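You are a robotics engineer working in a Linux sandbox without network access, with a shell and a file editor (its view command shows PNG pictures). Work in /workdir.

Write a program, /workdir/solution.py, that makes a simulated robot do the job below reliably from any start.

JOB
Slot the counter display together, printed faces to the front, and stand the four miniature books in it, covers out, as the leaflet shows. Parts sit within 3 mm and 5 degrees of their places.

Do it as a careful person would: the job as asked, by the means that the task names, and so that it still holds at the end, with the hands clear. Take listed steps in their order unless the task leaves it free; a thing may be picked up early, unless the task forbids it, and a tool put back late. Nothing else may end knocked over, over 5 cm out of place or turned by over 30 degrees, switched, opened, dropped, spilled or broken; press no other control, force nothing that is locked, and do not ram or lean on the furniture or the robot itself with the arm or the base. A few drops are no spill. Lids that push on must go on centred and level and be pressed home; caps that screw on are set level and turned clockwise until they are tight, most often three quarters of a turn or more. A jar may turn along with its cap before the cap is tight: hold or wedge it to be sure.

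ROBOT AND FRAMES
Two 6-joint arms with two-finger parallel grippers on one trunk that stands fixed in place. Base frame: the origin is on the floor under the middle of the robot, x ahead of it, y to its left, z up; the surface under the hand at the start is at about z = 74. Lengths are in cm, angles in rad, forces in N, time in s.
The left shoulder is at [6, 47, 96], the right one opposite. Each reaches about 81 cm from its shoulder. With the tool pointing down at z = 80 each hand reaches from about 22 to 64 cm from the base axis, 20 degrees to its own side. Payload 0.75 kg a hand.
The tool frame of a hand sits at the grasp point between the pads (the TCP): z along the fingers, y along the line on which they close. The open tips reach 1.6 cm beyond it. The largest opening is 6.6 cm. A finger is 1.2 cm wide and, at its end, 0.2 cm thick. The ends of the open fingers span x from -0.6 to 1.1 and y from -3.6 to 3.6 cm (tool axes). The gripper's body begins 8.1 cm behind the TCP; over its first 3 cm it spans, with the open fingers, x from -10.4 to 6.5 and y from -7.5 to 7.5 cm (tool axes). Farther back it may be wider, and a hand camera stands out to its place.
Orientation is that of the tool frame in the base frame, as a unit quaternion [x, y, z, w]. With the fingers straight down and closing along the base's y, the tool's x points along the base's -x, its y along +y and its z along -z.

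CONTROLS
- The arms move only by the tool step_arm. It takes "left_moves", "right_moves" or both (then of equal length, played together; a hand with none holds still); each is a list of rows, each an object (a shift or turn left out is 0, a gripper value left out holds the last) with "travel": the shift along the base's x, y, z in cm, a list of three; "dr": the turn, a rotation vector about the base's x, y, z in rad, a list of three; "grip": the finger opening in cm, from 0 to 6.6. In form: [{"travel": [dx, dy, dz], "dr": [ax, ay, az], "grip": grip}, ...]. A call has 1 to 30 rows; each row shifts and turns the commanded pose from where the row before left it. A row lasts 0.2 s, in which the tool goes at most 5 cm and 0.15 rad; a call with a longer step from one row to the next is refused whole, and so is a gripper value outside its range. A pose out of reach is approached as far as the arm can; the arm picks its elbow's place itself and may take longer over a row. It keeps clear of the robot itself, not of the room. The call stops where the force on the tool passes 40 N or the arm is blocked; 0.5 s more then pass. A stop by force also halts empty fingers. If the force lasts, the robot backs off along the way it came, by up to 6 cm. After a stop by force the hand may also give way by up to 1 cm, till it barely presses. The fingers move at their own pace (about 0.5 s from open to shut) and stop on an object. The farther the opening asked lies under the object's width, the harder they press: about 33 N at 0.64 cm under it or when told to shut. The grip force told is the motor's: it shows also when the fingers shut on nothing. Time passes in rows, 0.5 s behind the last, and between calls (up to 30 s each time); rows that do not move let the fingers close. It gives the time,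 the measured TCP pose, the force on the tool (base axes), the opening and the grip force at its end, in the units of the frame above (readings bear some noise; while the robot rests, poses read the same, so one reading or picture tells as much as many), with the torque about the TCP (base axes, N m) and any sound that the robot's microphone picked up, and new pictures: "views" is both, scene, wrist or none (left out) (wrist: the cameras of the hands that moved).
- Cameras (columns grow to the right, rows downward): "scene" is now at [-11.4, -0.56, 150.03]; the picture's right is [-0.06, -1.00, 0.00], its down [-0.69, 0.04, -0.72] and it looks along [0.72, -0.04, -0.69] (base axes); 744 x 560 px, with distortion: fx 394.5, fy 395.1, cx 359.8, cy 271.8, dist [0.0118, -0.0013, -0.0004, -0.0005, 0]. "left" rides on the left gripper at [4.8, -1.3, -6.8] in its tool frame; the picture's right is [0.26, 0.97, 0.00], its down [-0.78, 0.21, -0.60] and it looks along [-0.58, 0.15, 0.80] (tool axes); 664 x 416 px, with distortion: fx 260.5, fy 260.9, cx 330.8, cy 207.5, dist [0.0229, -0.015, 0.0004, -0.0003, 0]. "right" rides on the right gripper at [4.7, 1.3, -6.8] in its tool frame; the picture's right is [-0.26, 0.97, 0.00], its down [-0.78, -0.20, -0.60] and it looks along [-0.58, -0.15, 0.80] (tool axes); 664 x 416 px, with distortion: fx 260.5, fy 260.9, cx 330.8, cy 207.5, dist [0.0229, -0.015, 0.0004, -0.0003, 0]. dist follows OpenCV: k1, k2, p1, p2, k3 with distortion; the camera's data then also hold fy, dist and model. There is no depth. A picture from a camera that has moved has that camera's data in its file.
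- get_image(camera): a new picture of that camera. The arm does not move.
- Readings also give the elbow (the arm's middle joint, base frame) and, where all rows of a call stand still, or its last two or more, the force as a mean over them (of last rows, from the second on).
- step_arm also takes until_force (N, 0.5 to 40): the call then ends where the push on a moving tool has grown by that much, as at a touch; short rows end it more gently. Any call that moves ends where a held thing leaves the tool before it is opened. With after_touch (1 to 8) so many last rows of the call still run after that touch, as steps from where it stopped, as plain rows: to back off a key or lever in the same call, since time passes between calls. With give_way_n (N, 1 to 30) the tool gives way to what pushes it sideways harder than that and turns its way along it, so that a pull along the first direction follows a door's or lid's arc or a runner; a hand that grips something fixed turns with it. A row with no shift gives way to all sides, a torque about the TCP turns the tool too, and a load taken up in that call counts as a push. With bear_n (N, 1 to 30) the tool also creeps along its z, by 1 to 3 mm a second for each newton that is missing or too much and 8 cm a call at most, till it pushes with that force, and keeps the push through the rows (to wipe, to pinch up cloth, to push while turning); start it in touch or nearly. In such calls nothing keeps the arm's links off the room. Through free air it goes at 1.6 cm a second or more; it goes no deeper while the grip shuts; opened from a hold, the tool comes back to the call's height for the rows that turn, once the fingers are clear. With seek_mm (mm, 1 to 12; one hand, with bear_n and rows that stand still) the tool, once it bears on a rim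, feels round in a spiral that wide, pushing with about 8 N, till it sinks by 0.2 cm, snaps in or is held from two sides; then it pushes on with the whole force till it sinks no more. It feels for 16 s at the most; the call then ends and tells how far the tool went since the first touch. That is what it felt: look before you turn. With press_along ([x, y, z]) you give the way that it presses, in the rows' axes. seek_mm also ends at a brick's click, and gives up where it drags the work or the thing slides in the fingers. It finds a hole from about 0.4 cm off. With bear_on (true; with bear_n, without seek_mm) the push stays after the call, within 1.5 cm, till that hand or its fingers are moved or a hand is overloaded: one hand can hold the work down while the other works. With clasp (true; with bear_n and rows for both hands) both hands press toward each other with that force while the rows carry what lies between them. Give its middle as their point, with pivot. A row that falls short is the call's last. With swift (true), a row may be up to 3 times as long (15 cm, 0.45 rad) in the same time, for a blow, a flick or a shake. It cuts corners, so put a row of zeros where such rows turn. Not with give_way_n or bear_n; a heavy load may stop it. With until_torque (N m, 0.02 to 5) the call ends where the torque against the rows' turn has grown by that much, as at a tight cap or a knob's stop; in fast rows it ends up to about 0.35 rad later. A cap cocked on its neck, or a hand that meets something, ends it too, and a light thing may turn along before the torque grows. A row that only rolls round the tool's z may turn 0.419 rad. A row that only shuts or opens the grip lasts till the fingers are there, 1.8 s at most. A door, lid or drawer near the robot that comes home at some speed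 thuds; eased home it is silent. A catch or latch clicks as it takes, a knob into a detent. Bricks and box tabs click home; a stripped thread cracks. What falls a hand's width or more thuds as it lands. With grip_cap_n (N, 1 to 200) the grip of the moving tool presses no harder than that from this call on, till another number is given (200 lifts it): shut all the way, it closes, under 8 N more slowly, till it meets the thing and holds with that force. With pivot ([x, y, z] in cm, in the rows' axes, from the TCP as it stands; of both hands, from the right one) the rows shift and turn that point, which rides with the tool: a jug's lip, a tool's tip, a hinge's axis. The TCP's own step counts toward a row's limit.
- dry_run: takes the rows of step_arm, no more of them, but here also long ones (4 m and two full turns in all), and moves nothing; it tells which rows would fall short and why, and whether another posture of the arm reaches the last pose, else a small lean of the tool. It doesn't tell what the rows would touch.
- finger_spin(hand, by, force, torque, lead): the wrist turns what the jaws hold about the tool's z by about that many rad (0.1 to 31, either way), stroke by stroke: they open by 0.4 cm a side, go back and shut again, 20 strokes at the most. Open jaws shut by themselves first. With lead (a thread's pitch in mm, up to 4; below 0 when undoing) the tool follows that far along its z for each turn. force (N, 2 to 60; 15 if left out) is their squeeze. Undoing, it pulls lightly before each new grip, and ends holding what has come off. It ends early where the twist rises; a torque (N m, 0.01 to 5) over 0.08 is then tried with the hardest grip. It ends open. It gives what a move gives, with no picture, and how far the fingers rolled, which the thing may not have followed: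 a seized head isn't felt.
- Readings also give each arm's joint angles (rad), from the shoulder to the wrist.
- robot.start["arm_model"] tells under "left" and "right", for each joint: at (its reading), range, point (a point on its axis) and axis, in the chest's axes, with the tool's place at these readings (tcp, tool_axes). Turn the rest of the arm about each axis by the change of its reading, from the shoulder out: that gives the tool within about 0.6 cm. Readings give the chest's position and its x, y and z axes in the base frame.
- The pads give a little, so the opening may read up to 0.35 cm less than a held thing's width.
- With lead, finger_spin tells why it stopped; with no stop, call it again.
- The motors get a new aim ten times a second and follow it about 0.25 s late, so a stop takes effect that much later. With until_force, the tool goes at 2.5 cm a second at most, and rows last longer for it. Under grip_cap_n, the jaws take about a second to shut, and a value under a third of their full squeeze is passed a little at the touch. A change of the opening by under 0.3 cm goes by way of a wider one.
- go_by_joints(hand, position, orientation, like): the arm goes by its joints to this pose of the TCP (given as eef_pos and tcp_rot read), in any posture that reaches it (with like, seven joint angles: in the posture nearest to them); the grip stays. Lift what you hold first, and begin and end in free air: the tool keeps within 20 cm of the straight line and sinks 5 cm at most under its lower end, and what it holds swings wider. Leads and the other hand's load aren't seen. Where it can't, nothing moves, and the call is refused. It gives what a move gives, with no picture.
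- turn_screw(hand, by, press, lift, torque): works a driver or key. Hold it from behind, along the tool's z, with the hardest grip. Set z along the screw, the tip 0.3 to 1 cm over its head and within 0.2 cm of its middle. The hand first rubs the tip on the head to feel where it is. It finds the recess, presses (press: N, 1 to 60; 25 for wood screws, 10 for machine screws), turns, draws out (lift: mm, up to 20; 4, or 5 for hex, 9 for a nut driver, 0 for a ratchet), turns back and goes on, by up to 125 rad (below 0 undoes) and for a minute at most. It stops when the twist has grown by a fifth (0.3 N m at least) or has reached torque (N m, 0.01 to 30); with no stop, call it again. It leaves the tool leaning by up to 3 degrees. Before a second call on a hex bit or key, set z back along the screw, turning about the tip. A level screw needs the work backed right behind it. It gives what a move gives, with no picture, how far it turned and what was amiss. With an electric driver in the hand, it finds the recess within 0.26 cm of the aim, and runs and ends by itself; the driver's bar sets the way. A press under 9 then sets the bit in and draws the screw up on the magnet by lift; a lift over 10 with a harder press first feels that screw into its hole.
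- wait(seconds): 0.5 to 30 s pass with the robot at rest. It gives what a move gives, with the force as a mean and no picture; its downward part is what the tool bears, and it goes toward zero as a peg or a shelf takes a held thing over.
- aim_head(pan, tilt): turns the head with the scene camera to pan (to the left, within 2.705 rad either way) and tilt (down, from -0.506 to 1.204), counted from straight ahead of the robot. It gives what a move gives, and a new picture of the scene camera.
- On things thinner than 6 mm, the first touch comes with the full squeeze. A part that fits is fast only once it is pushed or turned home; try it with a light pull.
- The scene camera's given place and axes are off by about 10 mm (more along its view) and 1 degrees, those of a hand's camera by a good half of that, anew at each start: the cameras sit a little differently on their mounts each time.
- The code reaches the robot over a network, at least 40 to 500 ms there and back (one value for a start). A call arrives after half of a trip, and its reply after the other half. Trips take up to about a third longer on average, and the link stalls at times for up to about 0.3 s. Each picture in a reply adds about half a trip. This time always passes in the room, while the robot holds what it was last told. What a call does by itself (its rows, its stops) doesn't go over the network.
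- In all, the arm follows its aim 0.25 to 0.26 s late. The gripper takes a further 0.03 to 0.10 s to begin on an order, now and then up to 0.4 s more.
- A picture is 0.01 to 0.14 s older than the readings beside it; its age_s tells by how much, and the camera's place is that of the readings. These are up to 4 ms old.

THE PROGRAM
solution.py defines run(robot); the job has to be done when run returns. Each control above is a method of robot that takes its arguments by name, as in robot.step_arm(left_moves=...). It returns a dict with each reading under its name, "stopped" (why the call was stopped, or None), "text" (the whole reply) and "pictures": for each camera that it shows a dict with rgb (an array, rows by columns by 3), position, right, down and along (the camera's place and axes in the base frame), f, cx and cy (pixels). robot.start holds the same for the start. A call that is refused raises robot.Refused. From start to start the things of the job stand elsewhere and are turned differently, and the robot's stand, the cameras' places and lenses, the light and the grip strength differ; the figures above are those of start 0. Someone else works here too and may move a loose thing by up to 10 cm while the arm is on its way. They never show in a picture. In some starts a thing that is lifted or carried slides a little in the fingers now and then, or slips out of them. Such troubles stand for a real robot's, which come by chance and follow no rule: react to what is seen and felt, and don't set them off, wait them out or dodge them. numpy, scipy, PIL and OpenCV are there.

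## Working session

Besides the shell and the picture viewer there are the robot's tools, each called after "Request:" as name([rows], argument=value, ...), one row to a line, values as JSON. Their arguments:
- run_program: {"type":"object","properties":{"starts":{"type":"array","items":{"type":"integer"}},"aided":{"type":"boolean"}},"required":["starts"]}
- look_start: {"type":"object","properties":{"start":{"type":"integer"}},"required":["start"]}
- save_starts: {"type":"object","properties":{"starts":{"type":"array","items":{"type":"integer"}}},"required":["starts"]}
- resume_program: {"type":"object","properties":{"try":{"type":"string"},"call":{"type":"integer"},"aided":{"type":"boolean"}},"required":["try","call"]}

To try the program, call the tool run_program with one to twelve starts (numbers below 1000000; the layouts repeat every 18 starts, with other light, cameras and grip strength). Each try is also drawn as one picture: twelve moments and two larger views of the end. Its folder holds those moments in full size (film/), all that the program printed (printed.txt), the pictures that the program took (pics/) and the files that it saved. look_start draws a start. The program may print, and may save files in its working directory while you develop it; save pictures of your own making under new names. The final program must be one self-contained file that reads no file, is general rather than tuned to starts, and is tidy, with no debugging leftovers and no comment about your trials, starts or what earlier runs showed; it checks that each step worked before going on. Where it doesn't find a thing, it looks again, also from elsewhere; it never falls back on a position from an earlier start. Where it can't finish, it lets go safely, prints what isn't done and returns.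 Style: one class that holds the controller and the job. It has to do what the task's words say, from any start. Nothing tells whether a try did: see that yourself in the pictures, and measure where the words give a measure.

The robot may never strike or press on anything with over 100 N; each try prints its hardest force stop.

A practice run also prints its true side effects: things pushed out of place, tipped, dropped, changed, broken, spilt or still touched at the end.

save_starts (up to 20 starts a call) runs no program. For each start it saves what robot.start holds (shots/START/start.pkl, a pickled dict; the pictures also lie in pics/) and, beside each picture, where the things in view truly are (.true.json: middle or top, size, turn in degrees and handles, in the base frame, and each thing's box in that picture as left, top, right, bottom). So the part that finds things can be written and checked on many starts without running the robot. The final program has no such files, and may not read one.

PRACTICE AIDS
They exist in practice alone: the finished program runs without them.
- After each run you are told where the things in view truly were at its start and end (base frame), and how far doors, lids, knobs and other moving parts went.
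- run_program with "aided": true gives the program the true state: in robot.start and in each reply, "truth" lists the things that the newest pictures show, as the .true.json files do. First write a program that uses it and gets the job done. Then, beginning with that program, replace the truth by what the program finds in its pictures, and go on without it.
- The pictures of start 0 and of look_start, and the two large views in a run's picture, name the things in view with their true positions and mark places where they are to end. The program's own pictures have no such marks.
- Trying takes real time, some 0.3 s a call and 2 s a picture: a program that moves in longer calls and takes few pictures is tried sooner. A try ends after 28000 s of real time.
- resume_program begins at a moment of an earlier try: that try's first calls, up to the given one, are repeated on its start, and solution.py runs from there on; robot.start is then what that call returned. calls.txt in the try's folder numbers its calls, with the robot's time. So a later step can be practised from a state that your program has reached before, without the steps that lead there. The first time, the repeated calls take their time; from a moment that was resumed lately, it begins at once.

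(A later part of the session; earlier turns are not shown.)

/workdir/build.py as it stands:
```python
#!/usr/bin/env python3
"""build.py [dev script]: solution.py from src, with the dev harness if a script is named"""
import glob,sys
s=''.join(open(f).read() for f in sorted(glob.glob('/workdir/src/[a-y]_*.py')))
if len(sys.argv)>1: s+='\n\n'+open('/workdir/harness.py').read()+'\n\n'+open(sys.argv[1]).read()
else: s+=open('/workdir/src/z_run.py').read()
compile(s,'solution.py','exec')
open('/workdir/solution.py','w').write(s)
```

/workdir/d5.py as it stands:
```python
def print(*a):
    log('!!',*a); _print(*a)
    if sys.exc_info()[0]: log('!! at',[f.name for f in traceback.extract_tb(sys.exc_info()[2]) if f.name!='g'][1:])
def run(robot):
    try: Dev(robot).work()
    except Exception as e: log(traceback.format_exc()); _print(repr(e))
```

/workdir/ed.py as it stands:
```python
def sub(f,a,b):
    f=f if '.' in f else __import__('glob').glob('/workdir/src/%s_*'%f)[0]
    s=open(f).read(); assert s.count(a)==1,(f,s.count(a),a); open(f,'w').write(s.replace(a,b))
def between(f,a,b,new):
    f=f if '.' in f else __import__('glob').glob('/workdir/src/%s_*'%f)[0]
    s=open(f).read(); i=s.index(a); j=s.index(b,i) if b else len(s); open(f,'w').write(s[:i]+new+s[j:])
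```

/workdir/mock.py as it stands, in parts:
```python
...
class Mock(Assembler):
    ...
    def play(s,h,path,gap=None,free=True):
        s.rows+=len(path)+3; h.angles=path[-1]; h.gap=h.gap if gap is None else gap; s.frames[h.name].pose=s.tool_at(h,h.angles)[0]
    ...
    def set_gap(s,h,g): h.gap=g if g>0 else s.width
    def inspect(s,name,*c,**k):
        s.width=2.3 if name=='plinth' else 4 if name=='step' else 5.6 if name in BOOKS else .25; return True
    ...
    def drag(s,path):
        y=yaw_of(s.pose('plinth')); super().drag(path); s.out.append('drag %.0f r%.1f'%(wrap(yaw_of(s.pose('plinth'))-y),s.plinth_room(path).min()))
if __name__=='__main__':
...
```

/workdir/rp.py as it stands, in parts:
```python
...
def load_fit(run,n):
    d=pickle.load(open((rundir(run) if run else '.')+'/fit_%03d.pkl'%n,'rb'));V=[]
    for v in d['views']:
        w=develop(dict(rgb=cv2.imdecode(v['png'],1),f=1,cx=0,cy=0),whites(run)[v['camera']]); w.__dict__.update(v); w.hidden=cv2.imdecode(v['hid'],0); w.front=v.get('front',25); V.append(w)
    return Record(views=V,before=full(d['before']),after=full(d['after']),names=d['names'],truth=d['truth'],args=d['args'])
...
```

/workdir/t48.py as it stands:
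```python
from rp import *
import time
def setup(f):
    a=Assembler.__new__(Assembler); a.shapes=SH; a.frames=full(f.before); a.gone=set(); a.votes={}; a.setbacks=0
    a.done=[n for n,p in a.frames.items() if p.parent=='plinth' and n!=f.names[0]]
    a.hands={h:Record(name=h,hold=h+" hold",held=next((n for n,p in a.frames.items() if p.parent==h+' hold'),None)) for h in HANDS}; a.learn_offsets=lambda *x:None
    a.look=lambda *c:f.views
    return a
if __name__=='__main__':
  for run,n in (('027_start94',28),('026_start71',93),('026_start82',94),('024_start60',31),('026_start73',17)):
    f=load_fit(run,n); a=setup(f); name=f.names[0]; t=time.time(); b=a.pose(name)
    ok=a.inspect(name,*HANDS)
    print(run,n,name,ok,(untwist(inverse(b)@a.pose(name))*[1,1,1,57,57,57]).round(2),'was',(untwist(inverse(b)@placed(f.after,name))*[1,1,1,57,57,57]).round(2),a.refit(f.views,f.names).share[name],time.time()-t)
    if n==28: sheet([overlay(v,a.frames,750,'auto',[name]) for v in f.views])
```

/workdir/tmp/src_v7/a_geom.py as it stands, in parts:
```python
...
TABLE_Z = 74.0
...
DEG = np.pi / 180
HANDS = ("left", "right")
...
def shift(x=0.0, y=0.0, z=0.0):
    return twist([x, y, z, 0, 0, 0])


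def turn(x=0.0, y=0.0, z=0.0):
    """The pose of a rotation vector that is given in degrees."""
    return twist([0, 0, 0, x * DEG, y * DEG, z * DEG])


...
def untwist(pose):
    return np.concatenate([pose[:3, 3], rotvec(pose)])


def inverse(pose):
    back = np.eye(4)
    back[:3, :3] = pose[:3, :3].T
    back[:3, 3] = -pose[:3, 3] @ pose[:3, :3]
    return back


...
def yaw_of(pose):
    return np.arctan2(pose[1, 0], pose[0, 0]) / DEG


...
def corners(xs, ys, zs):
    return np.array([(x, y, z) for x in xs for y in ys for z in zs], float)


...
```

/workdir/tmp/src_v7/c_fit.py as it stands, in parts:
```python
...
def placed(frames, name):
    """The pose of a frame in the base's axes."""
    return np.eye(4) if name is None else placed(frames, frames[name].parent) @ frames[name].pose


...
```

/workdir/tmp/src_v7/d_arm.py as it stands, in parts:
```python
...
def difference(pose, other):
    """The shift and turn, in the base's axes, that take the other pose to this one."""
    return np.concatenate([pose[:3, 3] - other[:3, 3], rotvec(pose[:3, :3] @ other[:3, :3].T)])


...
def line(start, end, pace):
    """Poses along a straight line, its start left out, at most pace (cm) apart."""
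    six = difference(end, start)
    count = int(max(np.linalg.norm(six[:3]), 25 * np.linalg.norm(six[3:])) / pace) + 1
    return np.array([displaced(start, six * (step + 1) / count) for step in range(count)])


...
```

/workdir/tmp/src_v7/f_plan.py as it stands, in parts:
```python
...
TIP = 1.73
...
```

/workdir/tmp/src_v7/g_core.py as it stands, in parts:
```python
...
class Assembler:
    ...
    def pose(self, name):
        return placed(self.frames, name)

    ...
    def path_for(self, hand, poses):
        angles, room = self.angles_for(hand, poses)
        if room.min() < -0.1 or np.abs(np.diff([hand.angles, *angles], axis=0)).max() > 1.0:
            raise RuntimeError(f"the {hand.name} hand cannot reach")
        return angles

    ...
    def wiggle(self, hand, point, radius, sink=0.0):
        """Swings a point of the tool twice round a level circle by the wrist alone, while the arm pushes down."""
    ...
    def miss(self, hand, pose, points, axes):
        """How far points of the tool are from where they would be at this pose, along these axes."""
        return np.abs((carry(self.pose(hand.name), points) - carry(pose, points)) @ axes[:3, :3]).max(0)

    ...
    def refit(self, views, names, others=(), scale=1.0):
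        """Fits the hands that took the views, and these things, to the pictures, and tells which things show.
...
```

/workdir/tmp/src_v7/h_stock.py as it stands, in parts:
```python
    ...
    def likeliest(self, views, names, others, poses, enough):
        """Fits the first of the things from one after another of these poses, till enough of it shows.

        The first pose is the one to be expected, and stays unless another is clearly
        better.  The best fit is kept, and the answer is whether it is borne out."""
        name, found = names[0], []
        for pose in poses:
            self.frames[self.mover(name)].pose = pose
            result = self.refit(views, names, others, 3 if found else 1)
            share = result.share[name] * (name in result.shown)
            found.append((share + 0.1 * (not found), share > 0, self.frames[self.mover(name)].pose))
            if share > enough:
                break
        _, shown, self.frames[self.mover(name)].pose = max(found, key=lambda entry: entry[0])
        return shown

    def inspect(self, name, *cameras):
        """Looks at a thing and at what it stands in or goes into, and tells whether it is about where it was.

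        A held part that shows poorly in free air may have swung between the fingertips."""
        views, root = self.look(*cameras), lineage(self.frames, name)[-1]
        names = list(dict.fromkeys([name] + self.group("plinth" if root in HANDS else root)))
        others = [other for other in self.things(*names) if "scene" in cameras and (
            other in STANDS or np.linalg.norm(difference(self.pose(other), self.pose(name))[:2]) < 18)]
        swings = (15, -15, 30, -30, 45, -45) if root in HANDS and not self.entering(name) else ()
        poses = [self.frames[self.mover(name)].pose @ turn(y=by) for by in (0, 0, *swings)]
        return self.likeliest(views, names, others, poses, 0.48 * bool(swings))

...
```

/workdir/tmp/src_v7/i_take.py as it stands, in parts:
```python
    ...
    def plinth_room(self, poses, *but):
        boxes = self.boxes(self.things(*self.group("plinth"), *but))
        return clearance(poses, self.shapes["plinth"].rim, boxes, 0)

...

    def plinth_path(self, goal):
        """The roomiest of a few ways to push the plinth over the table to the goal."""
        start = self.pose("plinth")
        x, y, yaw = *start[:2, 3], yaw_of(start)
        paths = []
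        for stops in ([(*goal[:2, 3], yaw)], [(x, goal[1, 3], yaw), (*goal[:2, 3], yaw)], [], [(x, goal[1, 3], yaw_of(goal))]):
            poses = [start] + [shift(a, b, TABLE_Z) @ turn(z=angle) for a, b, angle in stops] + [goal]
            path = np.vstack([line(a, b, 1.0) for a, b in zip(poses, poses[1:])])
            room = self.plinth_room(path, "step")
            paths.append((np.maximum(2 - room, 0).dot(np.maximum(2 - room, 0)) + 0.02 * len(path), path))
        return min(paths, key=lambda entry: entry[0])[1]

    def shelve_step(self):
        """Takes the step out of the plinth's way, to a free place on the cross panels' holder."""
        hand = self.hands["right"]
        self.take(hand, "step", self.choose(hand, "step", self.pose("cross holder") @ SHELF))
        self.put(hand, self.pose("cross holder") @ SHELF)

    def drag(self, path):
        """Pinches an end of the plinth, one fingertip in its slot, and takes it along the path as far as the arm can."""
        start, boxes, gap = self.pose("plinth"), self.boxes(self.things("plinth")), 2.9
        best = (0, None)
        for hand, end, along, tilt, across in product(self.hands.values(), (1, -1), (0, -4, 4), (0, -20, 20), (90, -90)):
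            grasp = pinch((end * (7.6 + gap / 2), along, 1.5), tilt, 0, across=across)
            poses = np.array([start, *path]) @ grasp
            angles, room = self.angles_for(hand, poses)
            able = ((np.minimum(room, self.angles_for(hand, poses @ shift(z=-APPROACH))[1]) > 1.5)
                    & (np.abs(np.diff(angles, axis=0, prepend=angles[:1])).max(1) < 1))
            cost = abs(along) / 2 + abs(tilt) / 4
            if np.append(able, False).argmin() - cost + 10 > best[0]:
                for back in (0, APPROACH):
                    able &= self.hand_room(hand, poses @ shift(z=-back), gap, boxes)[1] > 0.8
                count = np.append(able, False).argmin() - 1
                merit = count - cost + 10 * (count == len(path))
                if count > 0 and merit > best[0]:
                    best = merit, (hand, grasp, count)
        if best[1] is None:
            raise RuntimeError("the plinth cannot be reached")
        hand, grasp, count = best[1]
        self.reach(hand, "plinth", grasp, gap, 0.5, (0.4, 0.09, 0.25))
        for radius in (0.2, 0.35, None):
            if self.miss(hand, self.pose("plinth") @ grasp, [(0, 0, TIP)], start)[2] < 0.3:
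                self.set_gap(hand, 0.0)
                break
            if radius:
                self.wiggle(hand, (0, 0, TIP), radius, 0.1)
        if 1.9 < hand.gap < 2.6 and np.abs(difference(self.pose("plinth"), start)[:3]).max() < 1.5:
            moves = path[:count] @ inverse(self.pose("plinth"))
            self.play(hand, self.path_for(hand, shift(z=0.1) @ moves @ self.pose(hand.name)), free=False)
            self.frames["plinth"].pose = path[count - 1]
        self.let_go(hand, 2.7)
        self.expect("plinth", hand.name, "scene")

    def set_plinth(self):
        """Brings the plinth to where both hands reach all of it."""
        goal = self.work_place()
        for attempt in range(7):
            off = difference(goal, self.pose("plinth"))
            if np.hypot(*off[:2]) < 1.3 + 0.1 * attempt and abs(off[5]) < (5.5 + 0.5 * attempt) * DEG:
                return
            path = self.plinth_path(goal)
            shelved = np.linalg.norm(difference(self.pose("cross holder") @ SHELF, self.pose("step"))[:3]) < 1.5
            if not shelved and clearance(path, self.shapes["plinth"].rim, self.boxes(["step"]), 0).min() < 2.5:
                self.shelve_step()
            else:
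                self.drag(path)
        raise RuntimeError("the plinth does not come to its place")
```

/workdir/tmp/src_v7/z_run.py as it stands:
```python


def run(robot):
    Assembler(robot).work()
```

View /workdir/tmp/a.png

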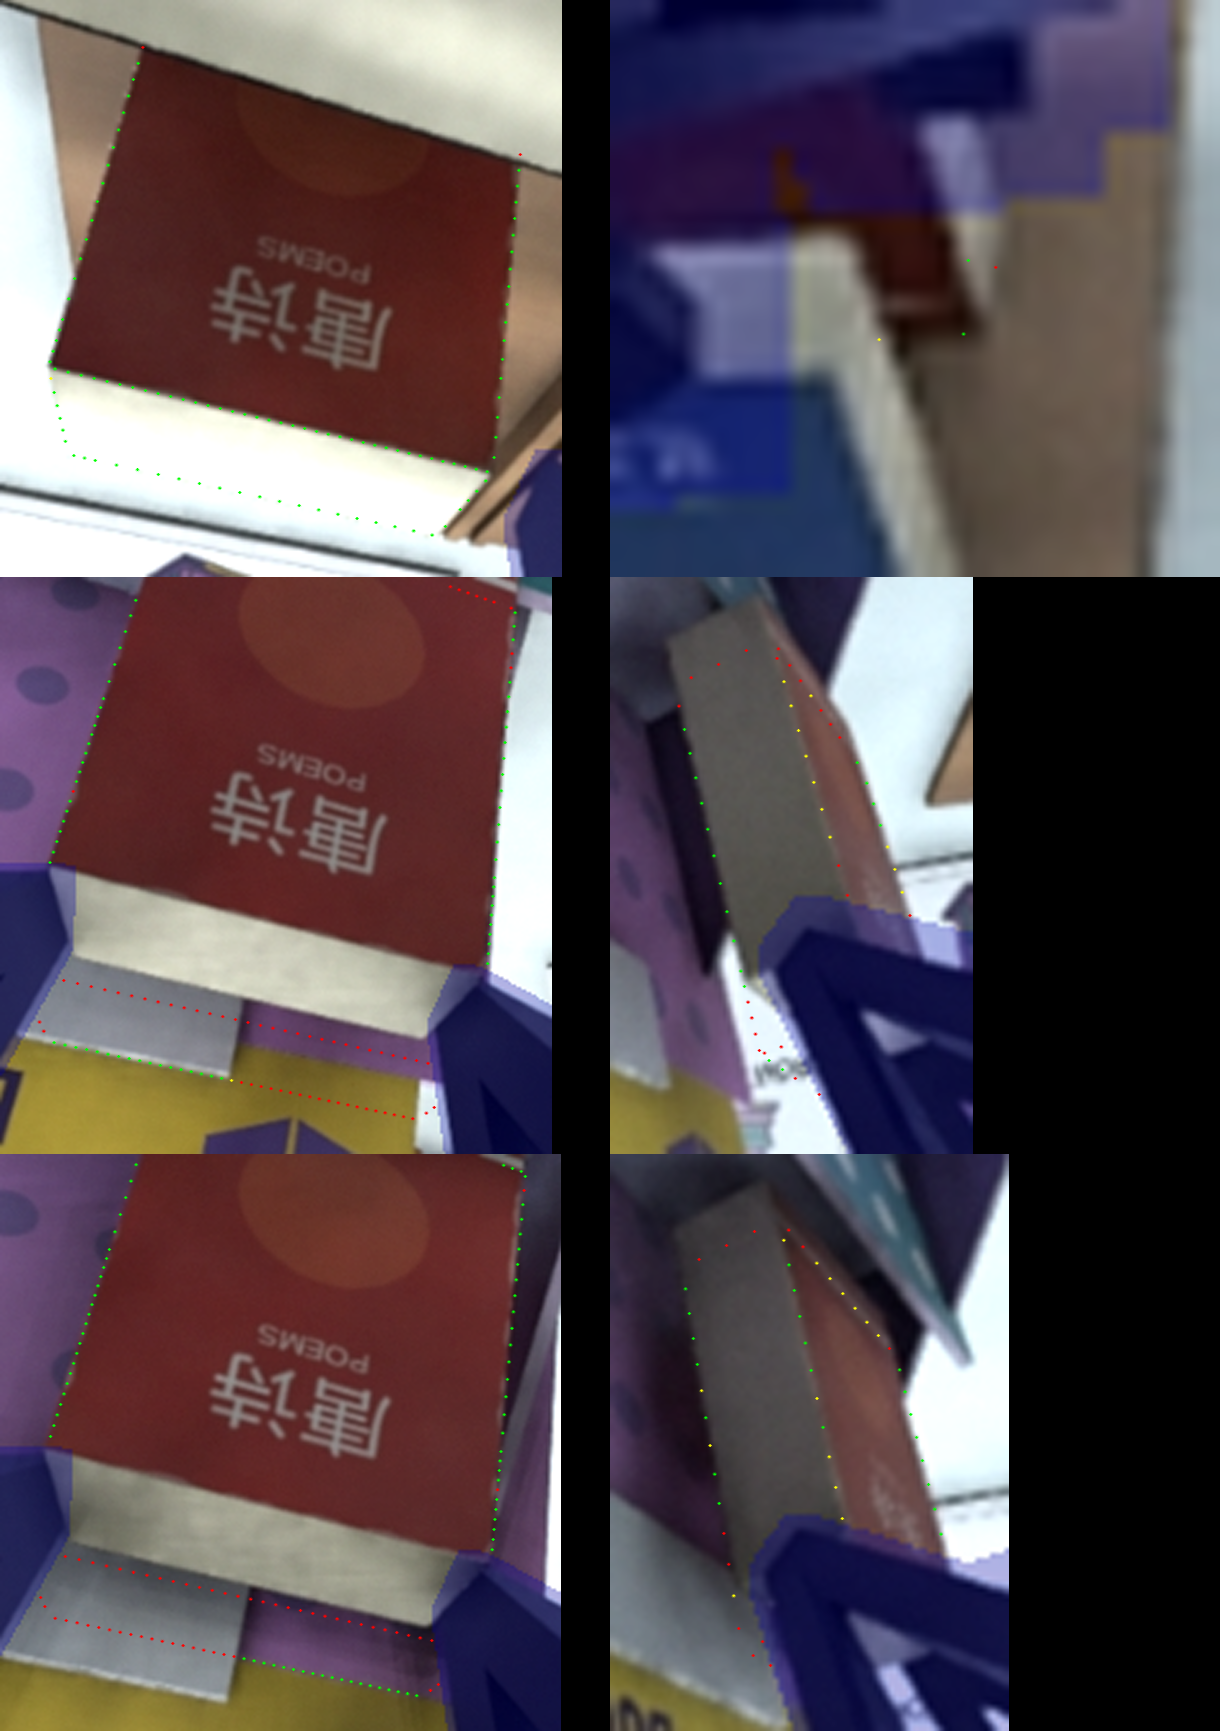

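```bash
cd /workdir; python3 - <<'EOF'
from ed import *
sub('h','''            if share > enough:
''','''            if share > enough * (0.7 if len(found) > 1 else 1):
''')
sub('h','''0.48 * bool(swings))''','''0.7 * (root in HANDS))''')
sub('h','''A held part that shows poorly in free air may have swung between the fingertips."""''','''A held part that shows poorly may have slid or, in free air, swung between the fingertips."""''')
# drag
sub('i','''        for radius in (0.2, 0.35, None):
            if self.miss(hand, self.pose("plinth") @ grasp, [(0, 0, TIP)], start)[2] < 0.3:
                self.set_gap(hand, 0.0)
                break
            if radius:
                self.wiggle(hand, (0, 0, TIP), radius, 0.1)
        if 1.9 < hand.gap < 2.6 and np.abs(difference(self.pose("plinth"), start)[:3]).max() < 1.5:
            moves = path[:count] @ inverse(self.pose("plinth"))
            self.play(hand, self.path_for(hand, shift(z=0.1) @ moves @ self.pose(hand.name)), free=False)
''','''        for radius in (0.2, 0.35):
            if self.miss(hand, self.pose("plinth") @ grasp, [(0, 0, TIP)], start)[2] > 0.3:
                self.wiggle(hand, (0, 0, TIP), radius, 0.1)
        self.set_gap(hand, 0.0)
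        if 1.9 < hand.gap < 2.6 and np.abs(difference(self.pose("plinth"), start)[:3]).max() < 1.5:
            poses = np.array([self.pose("plinth"), *path[:count]]) @ inverse(self.pose("plinth")) @ self.pose(hand.name)
            poses[:, 2, 3] += 0.1 + 0.3 * (self.footing(start[None])[0] < 1 and poses[0, 0, 3] < start[0, 3])
            self.play(hand, self.path_for(hand, poses), free=False)
''')
sub('i','''        """Pinches an end of the plinth, one fingertip in its slot, and takes it along the path as far as the arm can."""
''','''        """Pinches an end of the plinth, one fingertip in its slot, and takes it along the path as far as the arm can.

        An end that hangs over the table's edge is raised, lest it catch there."""
''')
sub('i','''            cost = abs(along) / 2 + abs(tilt) / 4
''','''            key = hand.name, end, along
            cost = abs(along) / 2 + abs(tilt) / 4 + 1.2 * self.grasps_used[key]
''')
sub('i','''best = merit, (hand, grasp, count)''','''best = merit, (hand, grasp, count, key)''')
sub('i','''        hand, grasp, count = best[1]
''','''        hand, grasp, count, key = best[1]
        self.grasps_used[key] += 1
''')
between('i','    def plinth_path(self','    def shelve_step','''    def footing(self, poses):
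        """For poses of the plinth, how far the second nearest of its corners lies inside the table's edge."""
        return np.sort(poses[:, 0, :3] @ corners([-8.5, 8.5], [-5.8, 5.8], [0]).T, axis=1)[:, 1] + poses[:, 0, 3] - self.front

    def plinth_path(self, goal):
        """The roomiest of a few ways to push the plinth over the table to the goal."""
        start = self.pose("plinth")
        x, y, yaw = *start[:2, 3], yaw_of(start)
        ways = [[(goal[0, 3] + short, goal[1, 3], yaw)] for short in (0, 1.5, 3)]
        ways += [[(x, goal[1, 3], yaw), *way] for way in ways] + [[], [(x, goal[1, 3], yaw_of(goal))]]
        paths = []
        for stops in ways:
            poses = [start] + [shift(a, b, TABLE_Z) @ turn(z=angle) for a, b, angle in stops] + [goal]
            path = np.vstack([line(a, b, 1.0) for a, b in zip(poses, poses[1:])])
            lack = np.maximum([2 - self.plinth_room(path, "step"), 1.5 - self.footing(path)], 0)
            paths.append(((lack ** 2).sum() + 0.02 * len(path), path))
        return min(paths, key=lambda entry: entry[0])[1]

''')
sub('i','''        for attempt in range(7):
            off = difference(goal, self.pose("plinth"))
            if np.hypot(*off[:2]) < 1.3 + 0.1 * attempt and abs(off[5]) < (5.5 + 0.5 * attempt) * DEG:
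                return
''','''        for attempt in range(7):
            off, leave = difference(goal, self.pose("plinth")), attempt + 4 * self.setbacks
            if np.hypot(*off[:2]) < 1.3 + 0.1 * leave and abs(off[5]) < (5.5 + 0.5 * leave) * DEG:
                return
''')
sub('mock.py',"s.plinth_room(path).min()))","s.plinth_room(path).min())+' f%.1f'%s.footing(path).min())")
EOF
python3 - <<'EOF'
import sys; sys.path.insert(0,'/workdir')
from t48 import *
for n in (84,85,86,87):
    f=load_fit('028_start103',n); a=setup(f); name=f.names[0]; t=time.time(); b=a.pose(name)
    ok=a.inspect(name,*HANDS)
    print(n,name,ok,(untwist(inverse(b)@a.pose(name))*[1,1,1,57,57,57]).round(2),'was',(untwist(inverse(b)@placed(f.after,name))*[1,1,1,57,57,57]).round(2),time.time()-t,a.refit(f.views,f.names).share[name])
EOF
cd /workdir; python3 mock.py "m.set_plinth()" | cut -c1-200
```

```text
84 red True [-0.18 -0.27 -1.34 -0.33  0.24 -0.05] was [-0.16 -0.27  0.04 -0.43  0.19  0.08] 2.1688191890716553 0.8175951114370803
85 red True [ 0.   -0.04 -1.4  -0.11  0.04 -0.54] was [ 0.01 -0.13 -0.22 -1.44 -0.03  0.01] 2.16969895362854 0.8486665089925131
86 red True [-0.05  0.11 -1.21  1.43  0.03 -0.31] was [-0.04  0.   -0.1   0.25  0.   -0.14] 2.1563661098480225 0.7825011543605639
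87 red True [ 0.07 -0.5  -1.08 -2.93 -0.47 -0.41] was [ 0.05 -0.42  0.   -2.65 -0.26 -0.37] 1.6314513683319092 0.8917285737537203
0 [36.  -6.1] 43s 10p 1cpu step:0.0 t0 | put [  6. -28.] -87 | drag 40 r3.0 f4.4
1 [39.   0.8] 40s 12p 1cpu drag 77 r1.2 f2.2 | drag 50 r2.2 f2.2
2 [36.   -3.35] 54s 10p 1cpu step:0.0 t0 | put [  4. -22.] -95 | drag 109 r2.4 f4.4
3 [36. -9.] 52s 10p 1cpu step:0.0 t0 | put [  8. -27.] -77 | drag -124 r2.0 f4.4
4 [ 41.  -10.2] 19s 6p 0cpu drag 39 r2.4 f4.1
5 [36.  -6.2] 41s 12p 1cpu drag -129 r2.0 f2.7 | drag -41 r2.0 f4.4
6 [36.   -6.25] 22s 6p 1cpu drag -87 r3.9 f4.4
7 [36.  -6.1] 43s 10p 1cpu step:0.0 t0 | put [  4. -28.] -80 | drag -34 r3.7 f9.4
8 [41.   -6.25] 49s 10p 1cpu step:0.0 t0 | put [ 2. -4.] -80 | drag -61 r2.3 f4.4
9 [36.  -3.7] 20s 6p 0cpu drag 64 r2.4 f9.4
10 [41.   -1.85] 16s 6p 0cpu drag -9 r2.4 f4.4
11 [41.   -5.95] 16s 6p 0cpu drag 9 r2.4 f4.4
12 [36.   -5.95] 30s 6p 1cpu drag 172 r2.2 f2.1
13 [36.    3.95] 55s 10p 1cpu step:0.0 t0 | put [  4. -14.] -91 | drag -141 r1.7 f3.8
14 [39.    3.35] 20s 6p 0cpu drag 31 r1.9 f1.1
15 [36.   -5.95] 25s 6p 1cpu drag 119 r2.2 f1.5
16 [36.  -3.2] 51s 10p 1cpu step:0.0 t0 | put [  6. -27.] -87 | drag -85 r1.6 f4.4
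17 [36.   -6.25] 22s 6p 1cpu drag -86 r4.0 f4.4
```

```bash
cd /workdir; python3 mock.py "m.assemble(); m.withdraw()" 14 | cut -c1-200; ./build.py d5.py
```

```text
14 [39.    3.35] 469s 186p 28cpu drag 31 r1.9 f1.1 | left:0.8 t20 | righ:0.4 t10 | step:3.1 t20 | back:1.5 t45 | midd:1.9 t10 | lip:3.0 t20 | head:1.0 t30 | red:0.9 t35 | yell:2.2 t30 | gree:1.5 t35 |
```

Request:
run_program(starts=[112,113,114,115,116,117,118,119,120,121,122,123], aided=true)

```text
start 112: the program ran to its end; ended at 1464 s after 643 calls; force stops 0; side effects: none; picture: runs/029_start112/film.png
truly, at the start (base frame, cm): display plinth middle [46.2, -12.7, 75.0], turned 173.0 degrees; side panel middle [59.8, 14.6, 82.5], turned -100.0 degrees; side panel middle [58.6, 7.7, 82.5], turned -100.0 degrees; front lip middle [41.2, -39.8, 76.6], turned -77.0 degrees; middle panel middle [60.5, -35.4, 79.2], turned -77.0 degrees; back panel middle [66.1, -34.2, 83.3], turned -77.0 degrees; card step middle [43.9, -31.2, 77.8], turned 99.0 degrees; header sign middle [54.3, -36.8, 78.8], turned -77.0 degrees; red miniature book middle [48.1, 8.6, 78.9], turned 170.0 degrees; green miniature book middle [43.3, 18.9, 78.9], turned 170.0 degrees; yellow miniature book middle [49.7, 17.9, 78.9], turned 170.0 degrees; blue miniature book middle [41.2, 7.1, 78.9], turned 158.0 degrees; side panel holder middle [53.4, 12.5, 75.1], turned -100.0 degrees; cross panel holder middle [53.8, -36.9, 75.0], turned -77.0 degrees
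truly, at the end (base frame, cm): display plinth middle [41.6, -10.8, 75.0], turned -153.0 degrees; side panel middle [34.8, -14.2, 82.3], turned -153.0 degrees; side panel middle [48.3, -7.5, 82.3], turned -153.0 degrees; front lip middle [39.5, -6.7, 77.8], turned -154.0 degrees; middle panel middle [41.2, -10.1, 80.4], turned -153.0 degrees; back panel middle [43.3, -14.2, 84.5], turned -154.0 degrees; card step middle [42.3, -12.3, 79.0], turned -154.0 degrees; header sign middle [43.2, -14.3, 95.0], turned -153.0 degrees; red miniature book middle [45.6, -10.6, 86.1], turned 117.0 degrees; green miniature book middle [38.9, -13.7, 86.1], turned 116.0 degrees; yellow miniature book middle [43.7, -6.9, 80.1], turned 118.0 degrees; blue miniature book middle [37.2, -10.0, 80.1], turned 117.0 degrees; cross panel holder middle [54.1, -36.9, 75.0], turned -77.0 degrees; side panel holder middle [53.4, 12.5, 75.1], turned -100.0 degrees
The display is assembled and the books are in it.

start 113: the program ran to its end; ended at 1582 s after 643 calls; force stops 0; side effects: none; picture: runs/029_start113/film.png
truly, at the start (base frame, cm): display plinth middle [47.7, -5.4, 75.0], turned 22.0 degrees; side panel middle [51.5, 21.5, 82.5], turned -89.0 degrees; side panel middle [51.6, 14.5, 82.5], turned -89.0 degrees; front lip middle [34.6, -36.3, 76.6], turned -83.0 degrees; middle panel middle [54.2, -33.9, 79.2], turned -83.0 degrees; back panel middle [60.0, -33.3, 83.3], turned -83.0 degrees; card step middle [41.7, -43.5, 77.8], turned -64.0 degrees; header sign middle [48.0, -34.7, 78.8], turned -83.0 degrees; red miniature book middle [41.1, 13.6, 78.9], turned -179.0 degrees; green miniature book middle [34.4, 20.8, 78.9], turned 57.0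 degrees; yellow miniature book middle [41.0, 23.0, 78.9], turned -179.0 degrees; blue miniature book middle [34.6, 13.5, 78.9], turned -179.0 degrees; side panel holder middle [45.5, 18.3, 75.1], turned -89.0 degrees; cross panel holder middle [47.5, -34.7, 75.0], turned -83.0 degrees
truly, at the end (base frame, cm): display plinth middle [35.1, -5.7, 75.0], turned -146.0 degrees; side panel middle [28.9, -9.9, 82.3], turned -146.0 degrees; side panel middle [41.3, -1.5, 82.3], turned -146.0 degrees; front lip middle [32.5, -1.9, 77.8], turned -146.0 degrees; middle panel middle [34.6, -5.1, 80.4], turned -146.0 degrees; back panel middle [37.2, -8.9, 84.5], turned -146.0 degrees; card step middle [36.0, -7.1, 79.0], turned 34.0 degrees; header sign middle [37.2, -8.9, 95.0], turned -146.0 degrees; red miniature book middle [38.9, -4.9, 86.1], turned 125.0 degrees; green miniature book middle [33.0, -8.9, 86.1], turned 124.0 degrees; yellow miniature book middle [36.5, -1.5, 80.1], turned 124.0 degrees; blue miniature book middle [30.6, -5.4, 80.1], turned 124.0 degrees; cross panel holder middle [47.5, -34.7, 75.0], turned -83.0 degrees; side panel holder middle [45.6, 18.3, 75.1], turned -89.0 degrees
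The display is assembled and the books are in it.

start 114: the program ran to its end; ended at 1146 s after 504 calls; force stops 0; side effects: none; picture: runs/029_start114/film.png
truly, at the start (base frame, cm): display plinth middle [53.1, -3.4, 75.0], turned -61.0 degrees; side panel middle [51.6, 26.9, 82.5], turned -95.0 degrees; side panel middle [50.9, 19.9, 82.5], turned -95.0 degrees; front lip middle [35.3, -32.1, 76.6], turned -89.0 degrees; middle panel middle [55.1, -31.7, 79.2], turned -89.0 degrees; back panel middle [60.9, -31.6, 83.3], turned -89.0 degrees; card step middle [30.3, -41.4, 77.0], turned 89.0 degrees; header sign middle [48.8, -31.8, 78.8], turned -89.0 degrees; red miniature book middle [40.4, 20.1, 78.9], turned 175.0 degrees; green miniature book middle [34.8, 30.1, 78.9], turned 175.0 degrees; yellow miniature book middle [41.3, 29.4, 78.9], turned 175.0 degrees; blue miniature book middle [35.1, 18.7, 78.9], turned -180.0 degrees; cross panel holder middle [48.3, -31.8, 75.0], turned -89.0 degrees; side panel holder middle [45.3, 24.3, 75.1], turned -95.0 degrees
truly, at the end (base frame, cm): display plinth middle [36.3, -6.0, 75.0], turned -147.0 degrees; side panel middle [30.0, -10.1, 82.3], turned -147.0 degrees; side panel middle [42.5, -1.9, 82.3], turned -147.0 degrees; front lip middle [33.8, -2.2, 77.8], turned -147.0 degrees; middle panel middle [35.8, -5.3, 80.4], turned -147.0 degrees; back panel middle [38.4, -9.2, 84.5], turned -147.0 degrees; card step middle [37.1, -7.3, 79.0], turned -146.0 degrees; header sign middle [38.3, -9.2, 95.0], turned -147.0 degrees; red miniature book middle [40.0, -5.3, 86.1], turned 123.0 degrees; green miniature book middle [45.3, 31.2, 76.6], turned 150.0 degrees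; yellow miniature book middle [37.8, -1.8, 80.1], turned 124.0 degrees; blue miniature book middle [35.1, 18.7, 78.9], turned -180.0 degrees; cross panel holder middle [48.3, -31.8, 75.0], turned -89.0 degrees; side panel holder middle [45.3, 24.3, 75.1], turned -95.0 degrees
Trouble: the left arm was stopped: stopped in row 19 (left hand): the held thing left the tool; the commanded pose is now the measured one
Trouble: the green is not to be seen
Trouble: the green is not to be seen
Trouble: the green is not to be seen
Trouble: the green is not to be seen
Trouble: the green is not to be seen
Trouble: the green is not to be seen
Not in place: green, blue

start 115: the program ran to its end; ended at 957 s after 478 calls; force stops 0; side effects: none; picture: runs/029_start115/film.png
truly, at the start (base frame, cm): display plinth middle [49.1, -9.3, 75.0], turned -114.0 degrees; side panel middle [47.6, 22.1, 82.5], turned -93.0 degrees; side panel middle [47.3, 15.1, 82.5], turned -93.0 degrees; front lip middle [29.5, -38.8, 76.6], turned -80.0 degrees; middle panel middle [49.0, -35.4, 79.2], turned -80.0 degrees; back panel middle [54.7, -34.3, 83.3], turned -80.0 degrees; card step middle [32.2, -9.2, 77.0], turned -84.0 degrees; header sign middle [42.8, -36.5, 78.8], turned -80.0 degrees; red miniature book middle [36.7, 14.9, 78.9], turned 177.0 degrees; green miniature book middle [30.7, 24.6, 78.9], turned 177.0 degrees; yellow miniature book middle [37.2, 24.2, 78.9], turned 177.0 degrees; blue miniature book middle [30.2, 15.2, 78.9], turned 177.0 degrees; cross panel holder middle [42.3, -36.5, 75.0], turned -80.0 degrees; side panel holder middle [41.5, 19.3, 75.1], turned -93.0 degrees
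truly, at the end (base frame, cm): display plinth middle [36.6, -6.3, 75.0], turned -151.0 degrees; side panel middle [30.1, -9.9, 82.3], turned -151.0 degrees; side panel middle [43.1, -2.6, 82.3], turned -151.0 degrees; front lip middle [34.3, -2.3, 77.8], turned -151.0 degrees; middle panel middle [36.2, -5.6, 80.4], turned -151.0 degrees; back panel middle [38.4, -9.6, 84.5], turned -151.0 degrees; card step middle [37.4, -7.7, 79.0], turned 29.0 degrees; header sign middle [38.5, -9.5, 95.0], turned -151.0 degrees; red miniature book middle [40.4, -5.8, 86.1], turned 120.0 degrees; green miniature book middle [34.3, -9.4, 86.1], turned 120.0 degrees; yellow miniature book middle [38.5, -2.3, 80.1], turned 120.0 degrees; blue miniature book middle [32.2, -5.6, 80.1], turned 120.0 degrees; cross panel holder middle [42.3, -36.5, 75.0], turned -80.0 degrees; side panel holder middle [41.5, 19.3, 75.1], turned -93.0 degrees
The display is assembled and the books are in it.

start 116: the program ran to its end; ended at 905 s after 461 calls; force stops 0; side effects: none; picture: runs/029_start116/film.png
truly, at the start (base frame, cm): display plinth middle [46.6, -2.2, 75.0], turned -87.0 degrees; side panel middle [59.5, 24.3, 82.5], turned -102.0 degrees; side panel middle [58.0, 17.4, 82.5], turned -102.0 degrees; front lip middle [39.8, -30.3, 76.6], turned -80.0 degrees; middle panel middle [59.3, -26.8, 79.2], turned -80.0 degrees; back panel middle [65.0, -25.8, 83.3], turned -80.0 degrees; card step middle [44.0, -24.8, 77.8], turned 108.0 degrees; header sign middle [53.1, -27.9, 78.8], turned -80.0 degrees; red miniature book middle [47.6, 18.8, 78.9], turned 168.0 degrees; green miniature book middle [43.2, 29.4, 78.9], turned 168.0 degrees;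 yellow miniature book middle [49.6, 28.0, 78.9], turned 168.0 degrees; blue miniature book middle [39.8, 19.2, 78.9], turned -106.0 degrees; cross panel holder middle [52.6, -28.0, 75.0], turned -80.0 degrees; side panel holder middle [53.0, 22.5, 75.1], turned -102.0 degrees
truly, at the end (base frame, cm): display plinth middle [40.7, -5.0, 75.0], turned -146.0 degrees; side panel middle [34.5, -9.2, 82.3], turned -146.0 degrees; side panel middle [46.9, -0.8, 82.3], turned -146.0 degrees; front lip middle [38.1, -1.2, 77.8], turned -146.0 degrees; middle panel middle [40.2, -4.3, 80.4], turned -146.0 degrees; back panel middle [42.8, -8.1, 84.5], turned -146.0 degrees; card step middle [41.5, -6.4, 79.0], turned -146.0 degrees; header sign middle [42.8, -8.2, 95.0], turned -146.0 degrees; red miniature book middle [44.5, -4.3, 86.1], turned 125.0 degrees; green miniature book middle [38.5, -8.2, 86.1], turned 125.0 degrees; yellow miniature book middle [42.2, -0.8, 80.1], turned 125.0 degrees; blue miniature book middle [36.3, -4.8, 80.1], turned 125.0 degrees; cross panel holder middle [52.9, -28.0, 75.0], turned -80.0 degrees; side panel holder middle [53.0, 22.5, 75.1], turned -102.0 degrees
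The display is assembled and the books are in it.

start 117: the program ran to its end; ended at 1093 s after 567 calls; force stops 0; side effects: none; picture: runs/029_start117/film.png
truly, at the start (base frame, cm): display plinth middle [48.4, -0.6, 75.0], turned 148.0 degrees; side panel middle [47.6, 27.0, 82.5], turned -95.0 degrees; side panel middle [47.1, 20.0, 82.5], turned -95.0 degrees; front lip middle [28.3, -27.9, 76.6], turned -85.0 degrees; middle panel middle [48.1, -26.2, 79.2], turned -85.0 degrees; back panel middle [53.8, -25.7, 83.3], turned -85.0 degrees; card step middle [34.8, -27.3, 77.8], turned -85.0 degrees; header sign middle [41.8, -26.7, 78.8], turned -85.0 degrees; red miniature book middle [36.5, 20.0, 78.9], turned 175.0 degrees; green miniature book middle [30.8, 29.9, 78.9], turned 175.0 degrees; yellow miniature book middle [37.3, 29.4, 78.9], turned 175.0 degrees; blue miniature book middle [30.1, 20.6, 78.9], turned 175.0 degrees; cross panel holder middle [41.3, -26.8, 75.0], turned -85.0 degrees; side panel holder middle [41.4, 24.4, 75.1], turned -95.0 degrees
truly, at the end (base frame, cm): display plinth middle [36.4, -4.6, 75.0], turned -152.0 degrees; side panel middle [29.8, -8.1, 82.3], turned -152.0 degrees; side panel middle [43.0, -1.0, 82.3], turned -152.0 degrees; front lip middle [34.2, -0.5, 77.8], turned -152.0 degrees; middle panel middle [36.0, -3.8, 80.4], turned -152.0 degrees; back panel middle [38.2, -7.9, 84.5], turned -152.0 degrees; card step middle [37.2, -5.9, 79.0], turned 29.0 degrees; header sign middle [38.1, -7.9, 95.0], turned -151.0 degrees; red miniature book middle [40.3, -4.1, 86.1], turned 120.0 degrees; green miniature book middle [33.9, -7.6, 86.1], turned 118.0 degrees; yellow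 miniature book middle [38.2, -0.6, 80.1], turned 119.0 degrees; blue miniature book middle [31.9, -3.9, 80.1], turned 119.0 degrees; cross panel holder middle [41.3, -26.8, 75.0], turned -85.0 degrees; side panel holder middle [41.4, 24.4, 75.1], turned -95.0 degrees
Trouble: the blue is not where it was
The display is assembled and the books are in it.

start 118: the program ran to its end; ended at 1148 s after 510 calls; force stops 0; side effects: none; picture: runs/029_start118/film.png
truly, at the start (base frame, cm): display plinth middle [46.4, 3.2, 75.0], turned -139.0 degrees; side panel middle [57.0, 32.1, 82.5], turned -84.0 degrees; side panel middle [57.8, 25.2, 82.5], turned -84.0 degrees; front lip middle [38.2, -25.5, 76.6], turned -83.0 degrees; middle panel middle [57.8, -23.2, 79.2], turned -83.0 degrees; back panel middle [63.6, -22.5, 83.3], turned -83.0 degrees; card step middle [45.1, -29.9, 77.8], turned -81.0 degrees; header sign middle [51.6, -23.9, 78.8], turned -83.0 degrees; red miniature book middle [47.5, 23.1, 78.9], turned -174.0 degrees; green miniature book middle [41.5, 33.4, 78.9], turned 72.0 degrees; yellow miniature book middle [47.3, 34.3, 78.9], turned -161.0 degrees; blue miniature book middle [41.0, 22.4, 78.9], turned -174.0 degrees; cross panel holder middle [51.1, -24.0, 75.0], turned -83.0 degrees
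truly, at the end (base frame, cm): display plinth middle [41.1, -1.4, 75.0], turned -148.0 degrees; side panel middle [34.7, -5.5, 82.3], turned -148.0 degrees; side panel middle [47.4, 2.6, 82.3], turned -148.0 degrees; front lip middle [38.7, 2.5, 77.8], turned -148.0 degrees; middle panel middle [40.6, -0.8, 80.4], turned -148.0 degrees; back panel middle [43.1, -4.7, 84.5], turned -148.0 degrees; card step middle [41.8, -2.9, 79.0], turned 32.0 degrees; header sign middle [43.2, -4.6, 95.0], turned -148.0 degrees; red miniature book middle [45.0, -0.8, 86.1], turned 123.0 degrees; green miniature book middle [38.9, -4.6, 86.1], turned 123.0 degrees; yellow miniature book middle [42.8, 2.7, 80.1], turned 123.0 degrees; blue miniature book middle [36.7, -1.0, 80.1], turned 123.0 degrees; side panel holder middle [51.4, 28.3, 75.1], turned -84.0 degrees; cross panel holder middle [51.4, -23.9, 75.0], turned -83.0 degrees
The display is assembled and the books are in it.

start 119: the program ran to its end; ended at 1177 s after 574 calls; force stops 0; side effects: none; picture: runs/029_start119/film.png
truly, at the start (base frame, cm): display plinth middle [46.5, -1.7, 75.0], turned -157.0 degrees; side panel middle [59.0, 27.8, 82.5], turned -86.0 degrees; side panel middle [59.4, 20.8, 82.5], turned -86.0 degrees; front lip middle [41.2, -27.4, 76.6], turned -103.0 degrees; middle panel middle [60.5, -31.7, 79.2], turned -103.0 degrees; back panel middle [66.1, -33.0, 83.3], turned -103.0 degrees; card step middle [47.5, -28.8, 77.8], turned -103.0 degrees; header sign middle [54.3, -30.3, 78.8], turned -103.0 degrees; red miniature book middle [49.0, 19.3, 78.9], turned -176.0 degrees; green miniature book middle [41.9, 28.2, 78.9], turned -176.0 degrees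; yellow miniature book middle [48.4, 28.7, 78.9], turned -176.0 degrees; blue miniature book middle [42.5, 18.8, 78.9], turned -176.0 degrees; cross panel holder middle [53.9, -30.2, 75.0], turned -103.0 degrees; side panel holder middle [53.2, 24.3, 75.1], turned -86.0 degrees
truly, at the end (base frame, cm): display plinth middle [41.0, -5.8, 75.0], turned -150.0 degrees; side panel middle [34.5, -9.5, 82.3], turned -150.0 degrees; side panel middle [47.5, -2.0, 82.3], turned -150.0 degrees; front lip middle [38.7, -1.7, 77.8], turned -150.0 degrees; middle panel middle [40.6, -5.1, 80.4], turned -150.0 degrees; back panel middle [42.9, -9.1, 84.5], turned -150.0 degrees; card step middle [41.8, -7.2, 79.0], turned 30.0 degrees; header sign middle [42.9, -9.1, 95.0], turned -150.0 degrees; red miniature book middle [44.9, -5.2, 86.1], turned 121.0 degrees; green miniature book middle [38.6, -8.8, 86.1], turned 120.0 degrees; yellow miniature book middle [42.8, -1.7, 80.1], turned 121.0 degrees; blue miniature book middle [36.5, -5.2, 80.1], turned 121.0 degrees; cross panel holder middle [53.9, -30.2, 75.0], turned -103.0 degrees; side panel holder middle [53.2, 24.3, 75.1], turned -86.0 degrees
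The display is assembled and the books are in it.

start 120: the program ran to its end; ended at 983 s after 413 calls; force stops 0; side effects: none; picture: runs/029_start120/film.png
truly, at the start (base frame, cm): display plinth middle [47.3, -0.1, 75.0], turned 40.0 degrees; side panel middle [54.0, 31.7, 82.5], turned -88.0 degrees; side panel middle [54.2, 24.7, 82.5], turned -88.0 degrees; front lip middle [34.5, -30.6, 76.6], turned -75.0 degrees; middle panel middle [53.6, -25.6, 79.2], turned -75.0 degrees; back panel middle [59.2, -24.1, 83.3], turned -75.0 degrees; card step middle [40.2, -27.6, 77.8], turned 98.0 degrees; header sign middle [47.5, -27.2, 78.8], turned -75.0 degrees; red miniature book middle [43.7, 23.5, 78.9], turned -178.0 degrees; green miniature book middle [35.3, 30.6, 78.9], turned -159.0 degrees; yellow miniature book middle [43.4, 32.9, 78.9], turned -178.0 degrees; blue miniature book middle [37.2, 23.3, 78.9], turned -178.0 degrees; cross panel holder middle [47.0, -27.3, 75.0], turned -75.0 degrees; side panel holder middle [48.1, 28.4, 75.1], turned -88.0 degrees
truly, at the end (base frame, cm): display plinth middle [35.6, -5.2, 75.0], turned -152.0 degrees; side panel middle [28.9, -8.6, 82.3], turned -152.0 degrees; side panel middle [42.2, -1.7, 82.3], turned -152.0 degrees; front lip middle [33.4, -1.1, 77.8], turned -153.0 degrees; middle panel middle [35.2, -4.5, 80.4], turned -153.0 degrees; back panel middle [37.3, -8.5, 84.5], turned -153.0 degrees; card step middle [36.3, -6.5, 79.0], turned -152.0 degrees; header sign middle [37.3, -8.6, 95.0], turned -153.0 degrees; red miniature book middle [42.4, 12.1, 76.8], turned 176.0 degrees; green miniature book middle [35.3, 30.6, 78.9], turned -159.0 degrees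; yellow miniature book middle [43.4, 32.9, 78.9], turned -178.0 degrees; blue miniature book middle [37.2, 23.3, 78.9], turned -178.0 degrees; cross panel holder middle [46.8, -27.4, 75.0], turned -75.0 degrees; side panel holder middle [48.1, 28.4, 75.1], turned -88.0 degrees
Trouble: the left arm was stopped: stopped in row 10 (left hand): the held thing left the tool; the commanded pose is now the measured one
Trouble: the red is not to be seen
Trouble: the red is not to be seen
Trouble: the red is not to be seen
Trouble: the red is not to be seen
Trouble: the red is not to be seen
Trouble: the red is not to be seen
Not in place: red, green, yellow, blue

start 121: the program ran to its end; ended at 1011 s after 483 calls; force stops 0; side effects: none; picture: runs/029_start121/film.png
truly, at the start (base frame, cm): display plinth middle [42.6, 9.1, 75.0], turned -7.0 degrees; side panel middle [52.3, 34.9, 82.5], turned -84.0 degrees; side panel middle [52.9, 27.9, 82.5], turned -84.0 degrees; front lip middle [33.6, -20.2, 76.6], turned -91.0 degrees; middle panel middle [53.4, -20.4, 79.2], turned -91.0 degrees; back panel middle [59.2, -20.5, 83.3], turned -91.0 degrees; card step middle [36.1, -6.1, 77.0], turned 2.0 degrees; header sign middle [47.1, -20.3, 78.8], turned -91.0 degrees; red miniature book middle [42.6, 26.1, 78.9], turned -174.0 degrees; green miniature book middle [35.2, 34.8, 78.9], turned -174.0 degrees; yellow miniature book middle [41.6, 35.4, 78.9], turned -174.0 degrees; blue miniature book middle [36.1, 25.4, 78.9], turned -174.0 degrees; side panel holder middle [46.6, 31.2, 75.1], turned -84.0 degrees; cross panel holder middle [46.6, -20.3, 75.0], turned -91.0 degrees; counter display leaflet middle [76.9, 19.8, 87.3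], turned -81.0 degrees
truly, at the end (base frame, cm): display plinth middle [36.5, 3.7, 75.0], turned -144.0 degrees; side panel middle [30.4, -0.7, 82.3], turned -144.0 degrees; side panel middle [42.5, 8.0, 82.3], turned -144.0 degrees; front lip middle [33.8, 7.4, 77.8], turned -144.0 degrees; middle panel middle [36.0, 4.3, 80.4], turned -144.0 degrees; back panel middle [38.7, 0.6, 84.5], turned -144.0 degrees; card step middle [37.3, 2.4, 79.0], turned -144.0 degrees; header sign middle [38.7, 0.6, 95.0], turned -144.0 degrees; red miniature book middle [40.1, 4.5, 86.1], turned 127.0 degrees; green miniature book middle [34.4, 0.4, 86.1], turned 126.0 degrees; yellow miniature book middle [37.9, 7.9, 80.1], turned 127.0 degrees; blue miniature book middle [32.0, 3.7, 80.1], turned 126.0 degrees; side panel holder middle [46.6, 31.2, 75.1], turned -84.0 degrees; cross panel holder middle [46.6, -20.3, 75.0], turned -91.0 degrees
The display is assembled and the books are in it.

start 122: the program ran to its end; ended at 1104 s after 473 calls; force stops 0; side effects: none; picture: runs/029_start122/film.png
truly, at the start (base frame, cm): display plinth middle [54.1, 4.6, 75.0], turned -179.0 degrees; side panel middle [57.6, 31.8, 82.5], turned -83.0 degrees; side panel middle [58.5, 24.9, 82.5], turned -83.0 degrees; front lip middle [39.6, -17.4, 76.6], turned -103.0 degrees; middle panel middle [58.9, -21.7, 79.2], turned -103.0 degrees; back panel middle [64.5, -23.0, 83.3], turned -103.0 degrees; card step middle [45.4, -22.0, 77.8], turned -77.0 degrees; header sign middle [52.7, -20.3, 78.8], turned -103.0 degrees; red miniature book middle [48.2, 22.7, 78.9], turned -173.0 degrees; green miniature book middle [40.5, 31.2, 78.9], turned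 -173.0 degrees; yellow miniature book middle [47.0, 32.0, 78.9], turned -173.0 degrees; blue miniature book middle [41.7, 21.8, 78.9], turned -173.0 degrees; cross panel holder middle [52.2, -20.2, 75.0], turned -103.0 degrees; side panel holder middle [52.1, 27.9, 75.1], turned -83.0 degrees
truly, at the end (base frame, cm): display plinth middle [39.1, 2.5, 75.0], turned -151.0 degrees; side panel middle [32.5, -1.1, 82.3], turned -151.0 degrees; side panel middle [45.7, 6.2, 82.3], turned -151.0 degrees; front lip middle [36.9, 6.6, 77.8], turned -151.0 degrees; middle panel middle [38.7, 3.2, 80.4], turned -151.0 degrees; back panel middle [41.0, -0.8, 84.5], turned -151.0 degrees; card step middle [39.9, 1.1, 79.0], turned 29.0 degrees; header sign middle [41.1, -0.7, 95.0], turned -151.0 degrees; red miniature book middle [43.0, 3.0, 86.1], turned 120.0 degrees; green miniature book middle [36.7, -0.6, 86.1], turned 120.0 degrees; yellow miniature book middle [40.8, 6.7, 80.1], turned 119.0 degrees; blue miniature book middle [34.7, 3.2, 80.1], turned 120.0 degrees; side panel holder middle [52.1, 27.9, 75.1], turned -83.0 degrees; cross panel holder middle [52.3, -20.2, 75.0], turned -103.0 degrees
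The display is assembled and the books are in it.

start 123: the program ran to its end; ended at 1198 s after 550 calls; force stops 0; side effects: none; picture: runs/029_start123/film.png
truly, at the start (base frame, cm): display plinth middle [37.5, -5.6, 75.0], turned 93.0 degrees; side panel middle [51.8, 26.8, 82.5], turned -94.0 degrees; side panel middle [51.4, 19.8, 82.5], turned -94.0 degrees; front lip middle [34.3, -30.2, 76.6], turned -94.0 degrees; middle panel middle [54.1, -31.4, 79.2], turned -94.0 degrees; back panel middle [59.9, -31.8, 83.3], turned -94.0 degrees; card step middle [40.8, -30.6, 77.8], turned -94.0 degrees; header sign middle [47.8, -31.0, 78.8], turned -94.0 degrees; red miniature book middle [39.5, 17.8, 78.9], turned 124.0 degrees; green miniature book middle [35.0, 28.6, 78.9], turned 176.0 degrees; yellow miniature book middle [41.5, 29.0, 78.9], turned 176.0 degrees; blue miniature book middle [34.4, 20.1, 78.9], turned 176.0 degrees; cross panel holder middle [47.3, -31.0, 75.0], turned -94.0 degrees; side panel holder middle [45.6, 24.1, 75.1], turned -94.0 degrees
truly, at the end (base frame, cm): display plinth middle [37.3, -6.4, 75.0], turned -151.0 degrees; side panel middle [30.8, -10.0, 82.3], turned -151.0 degrees; side panel middle [44.0, -2.8, 82.3], turned -151.0 degrees; front lip middle [35.2, -2.4, 77.8], turned -151.0 degrees; middle panel middle [37.0, -5.7, 80.4], turned -151.0 degrees; back panel middle [39.3, -9.7, 84.5], turned -151.0 degrees; card step middle [38.2, -7.8, 79.0], turned 29.0 degrees; header sign middle [39.3, -9.7, 95.0], turned -151.0 degrees; red miniature book middle [41.2, -5.9, 86.1], turned 118.0 degrees; green miniature book middle [35.1, -9.6, 86.1], turned 119.0 degrees; yellow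 miniature book middle [39.1, -2.3, 80.1], turned 120.0 degrees; blue miniature book middle [32.9, -5.9, 80.1], turned 119.0 degrees; cross panel holder middle [47.3, -31.0, 75.0], turned -94.0 degrees; side panel holder middle [45.6, 24.1, 75.1], turned -94.0 degrees
Trouble: the left arm was stopped: stopped in row 6 (left hand): the held thing left the tool; the commanded pose is now the measured one
The display is assembled and the books are in it.
```

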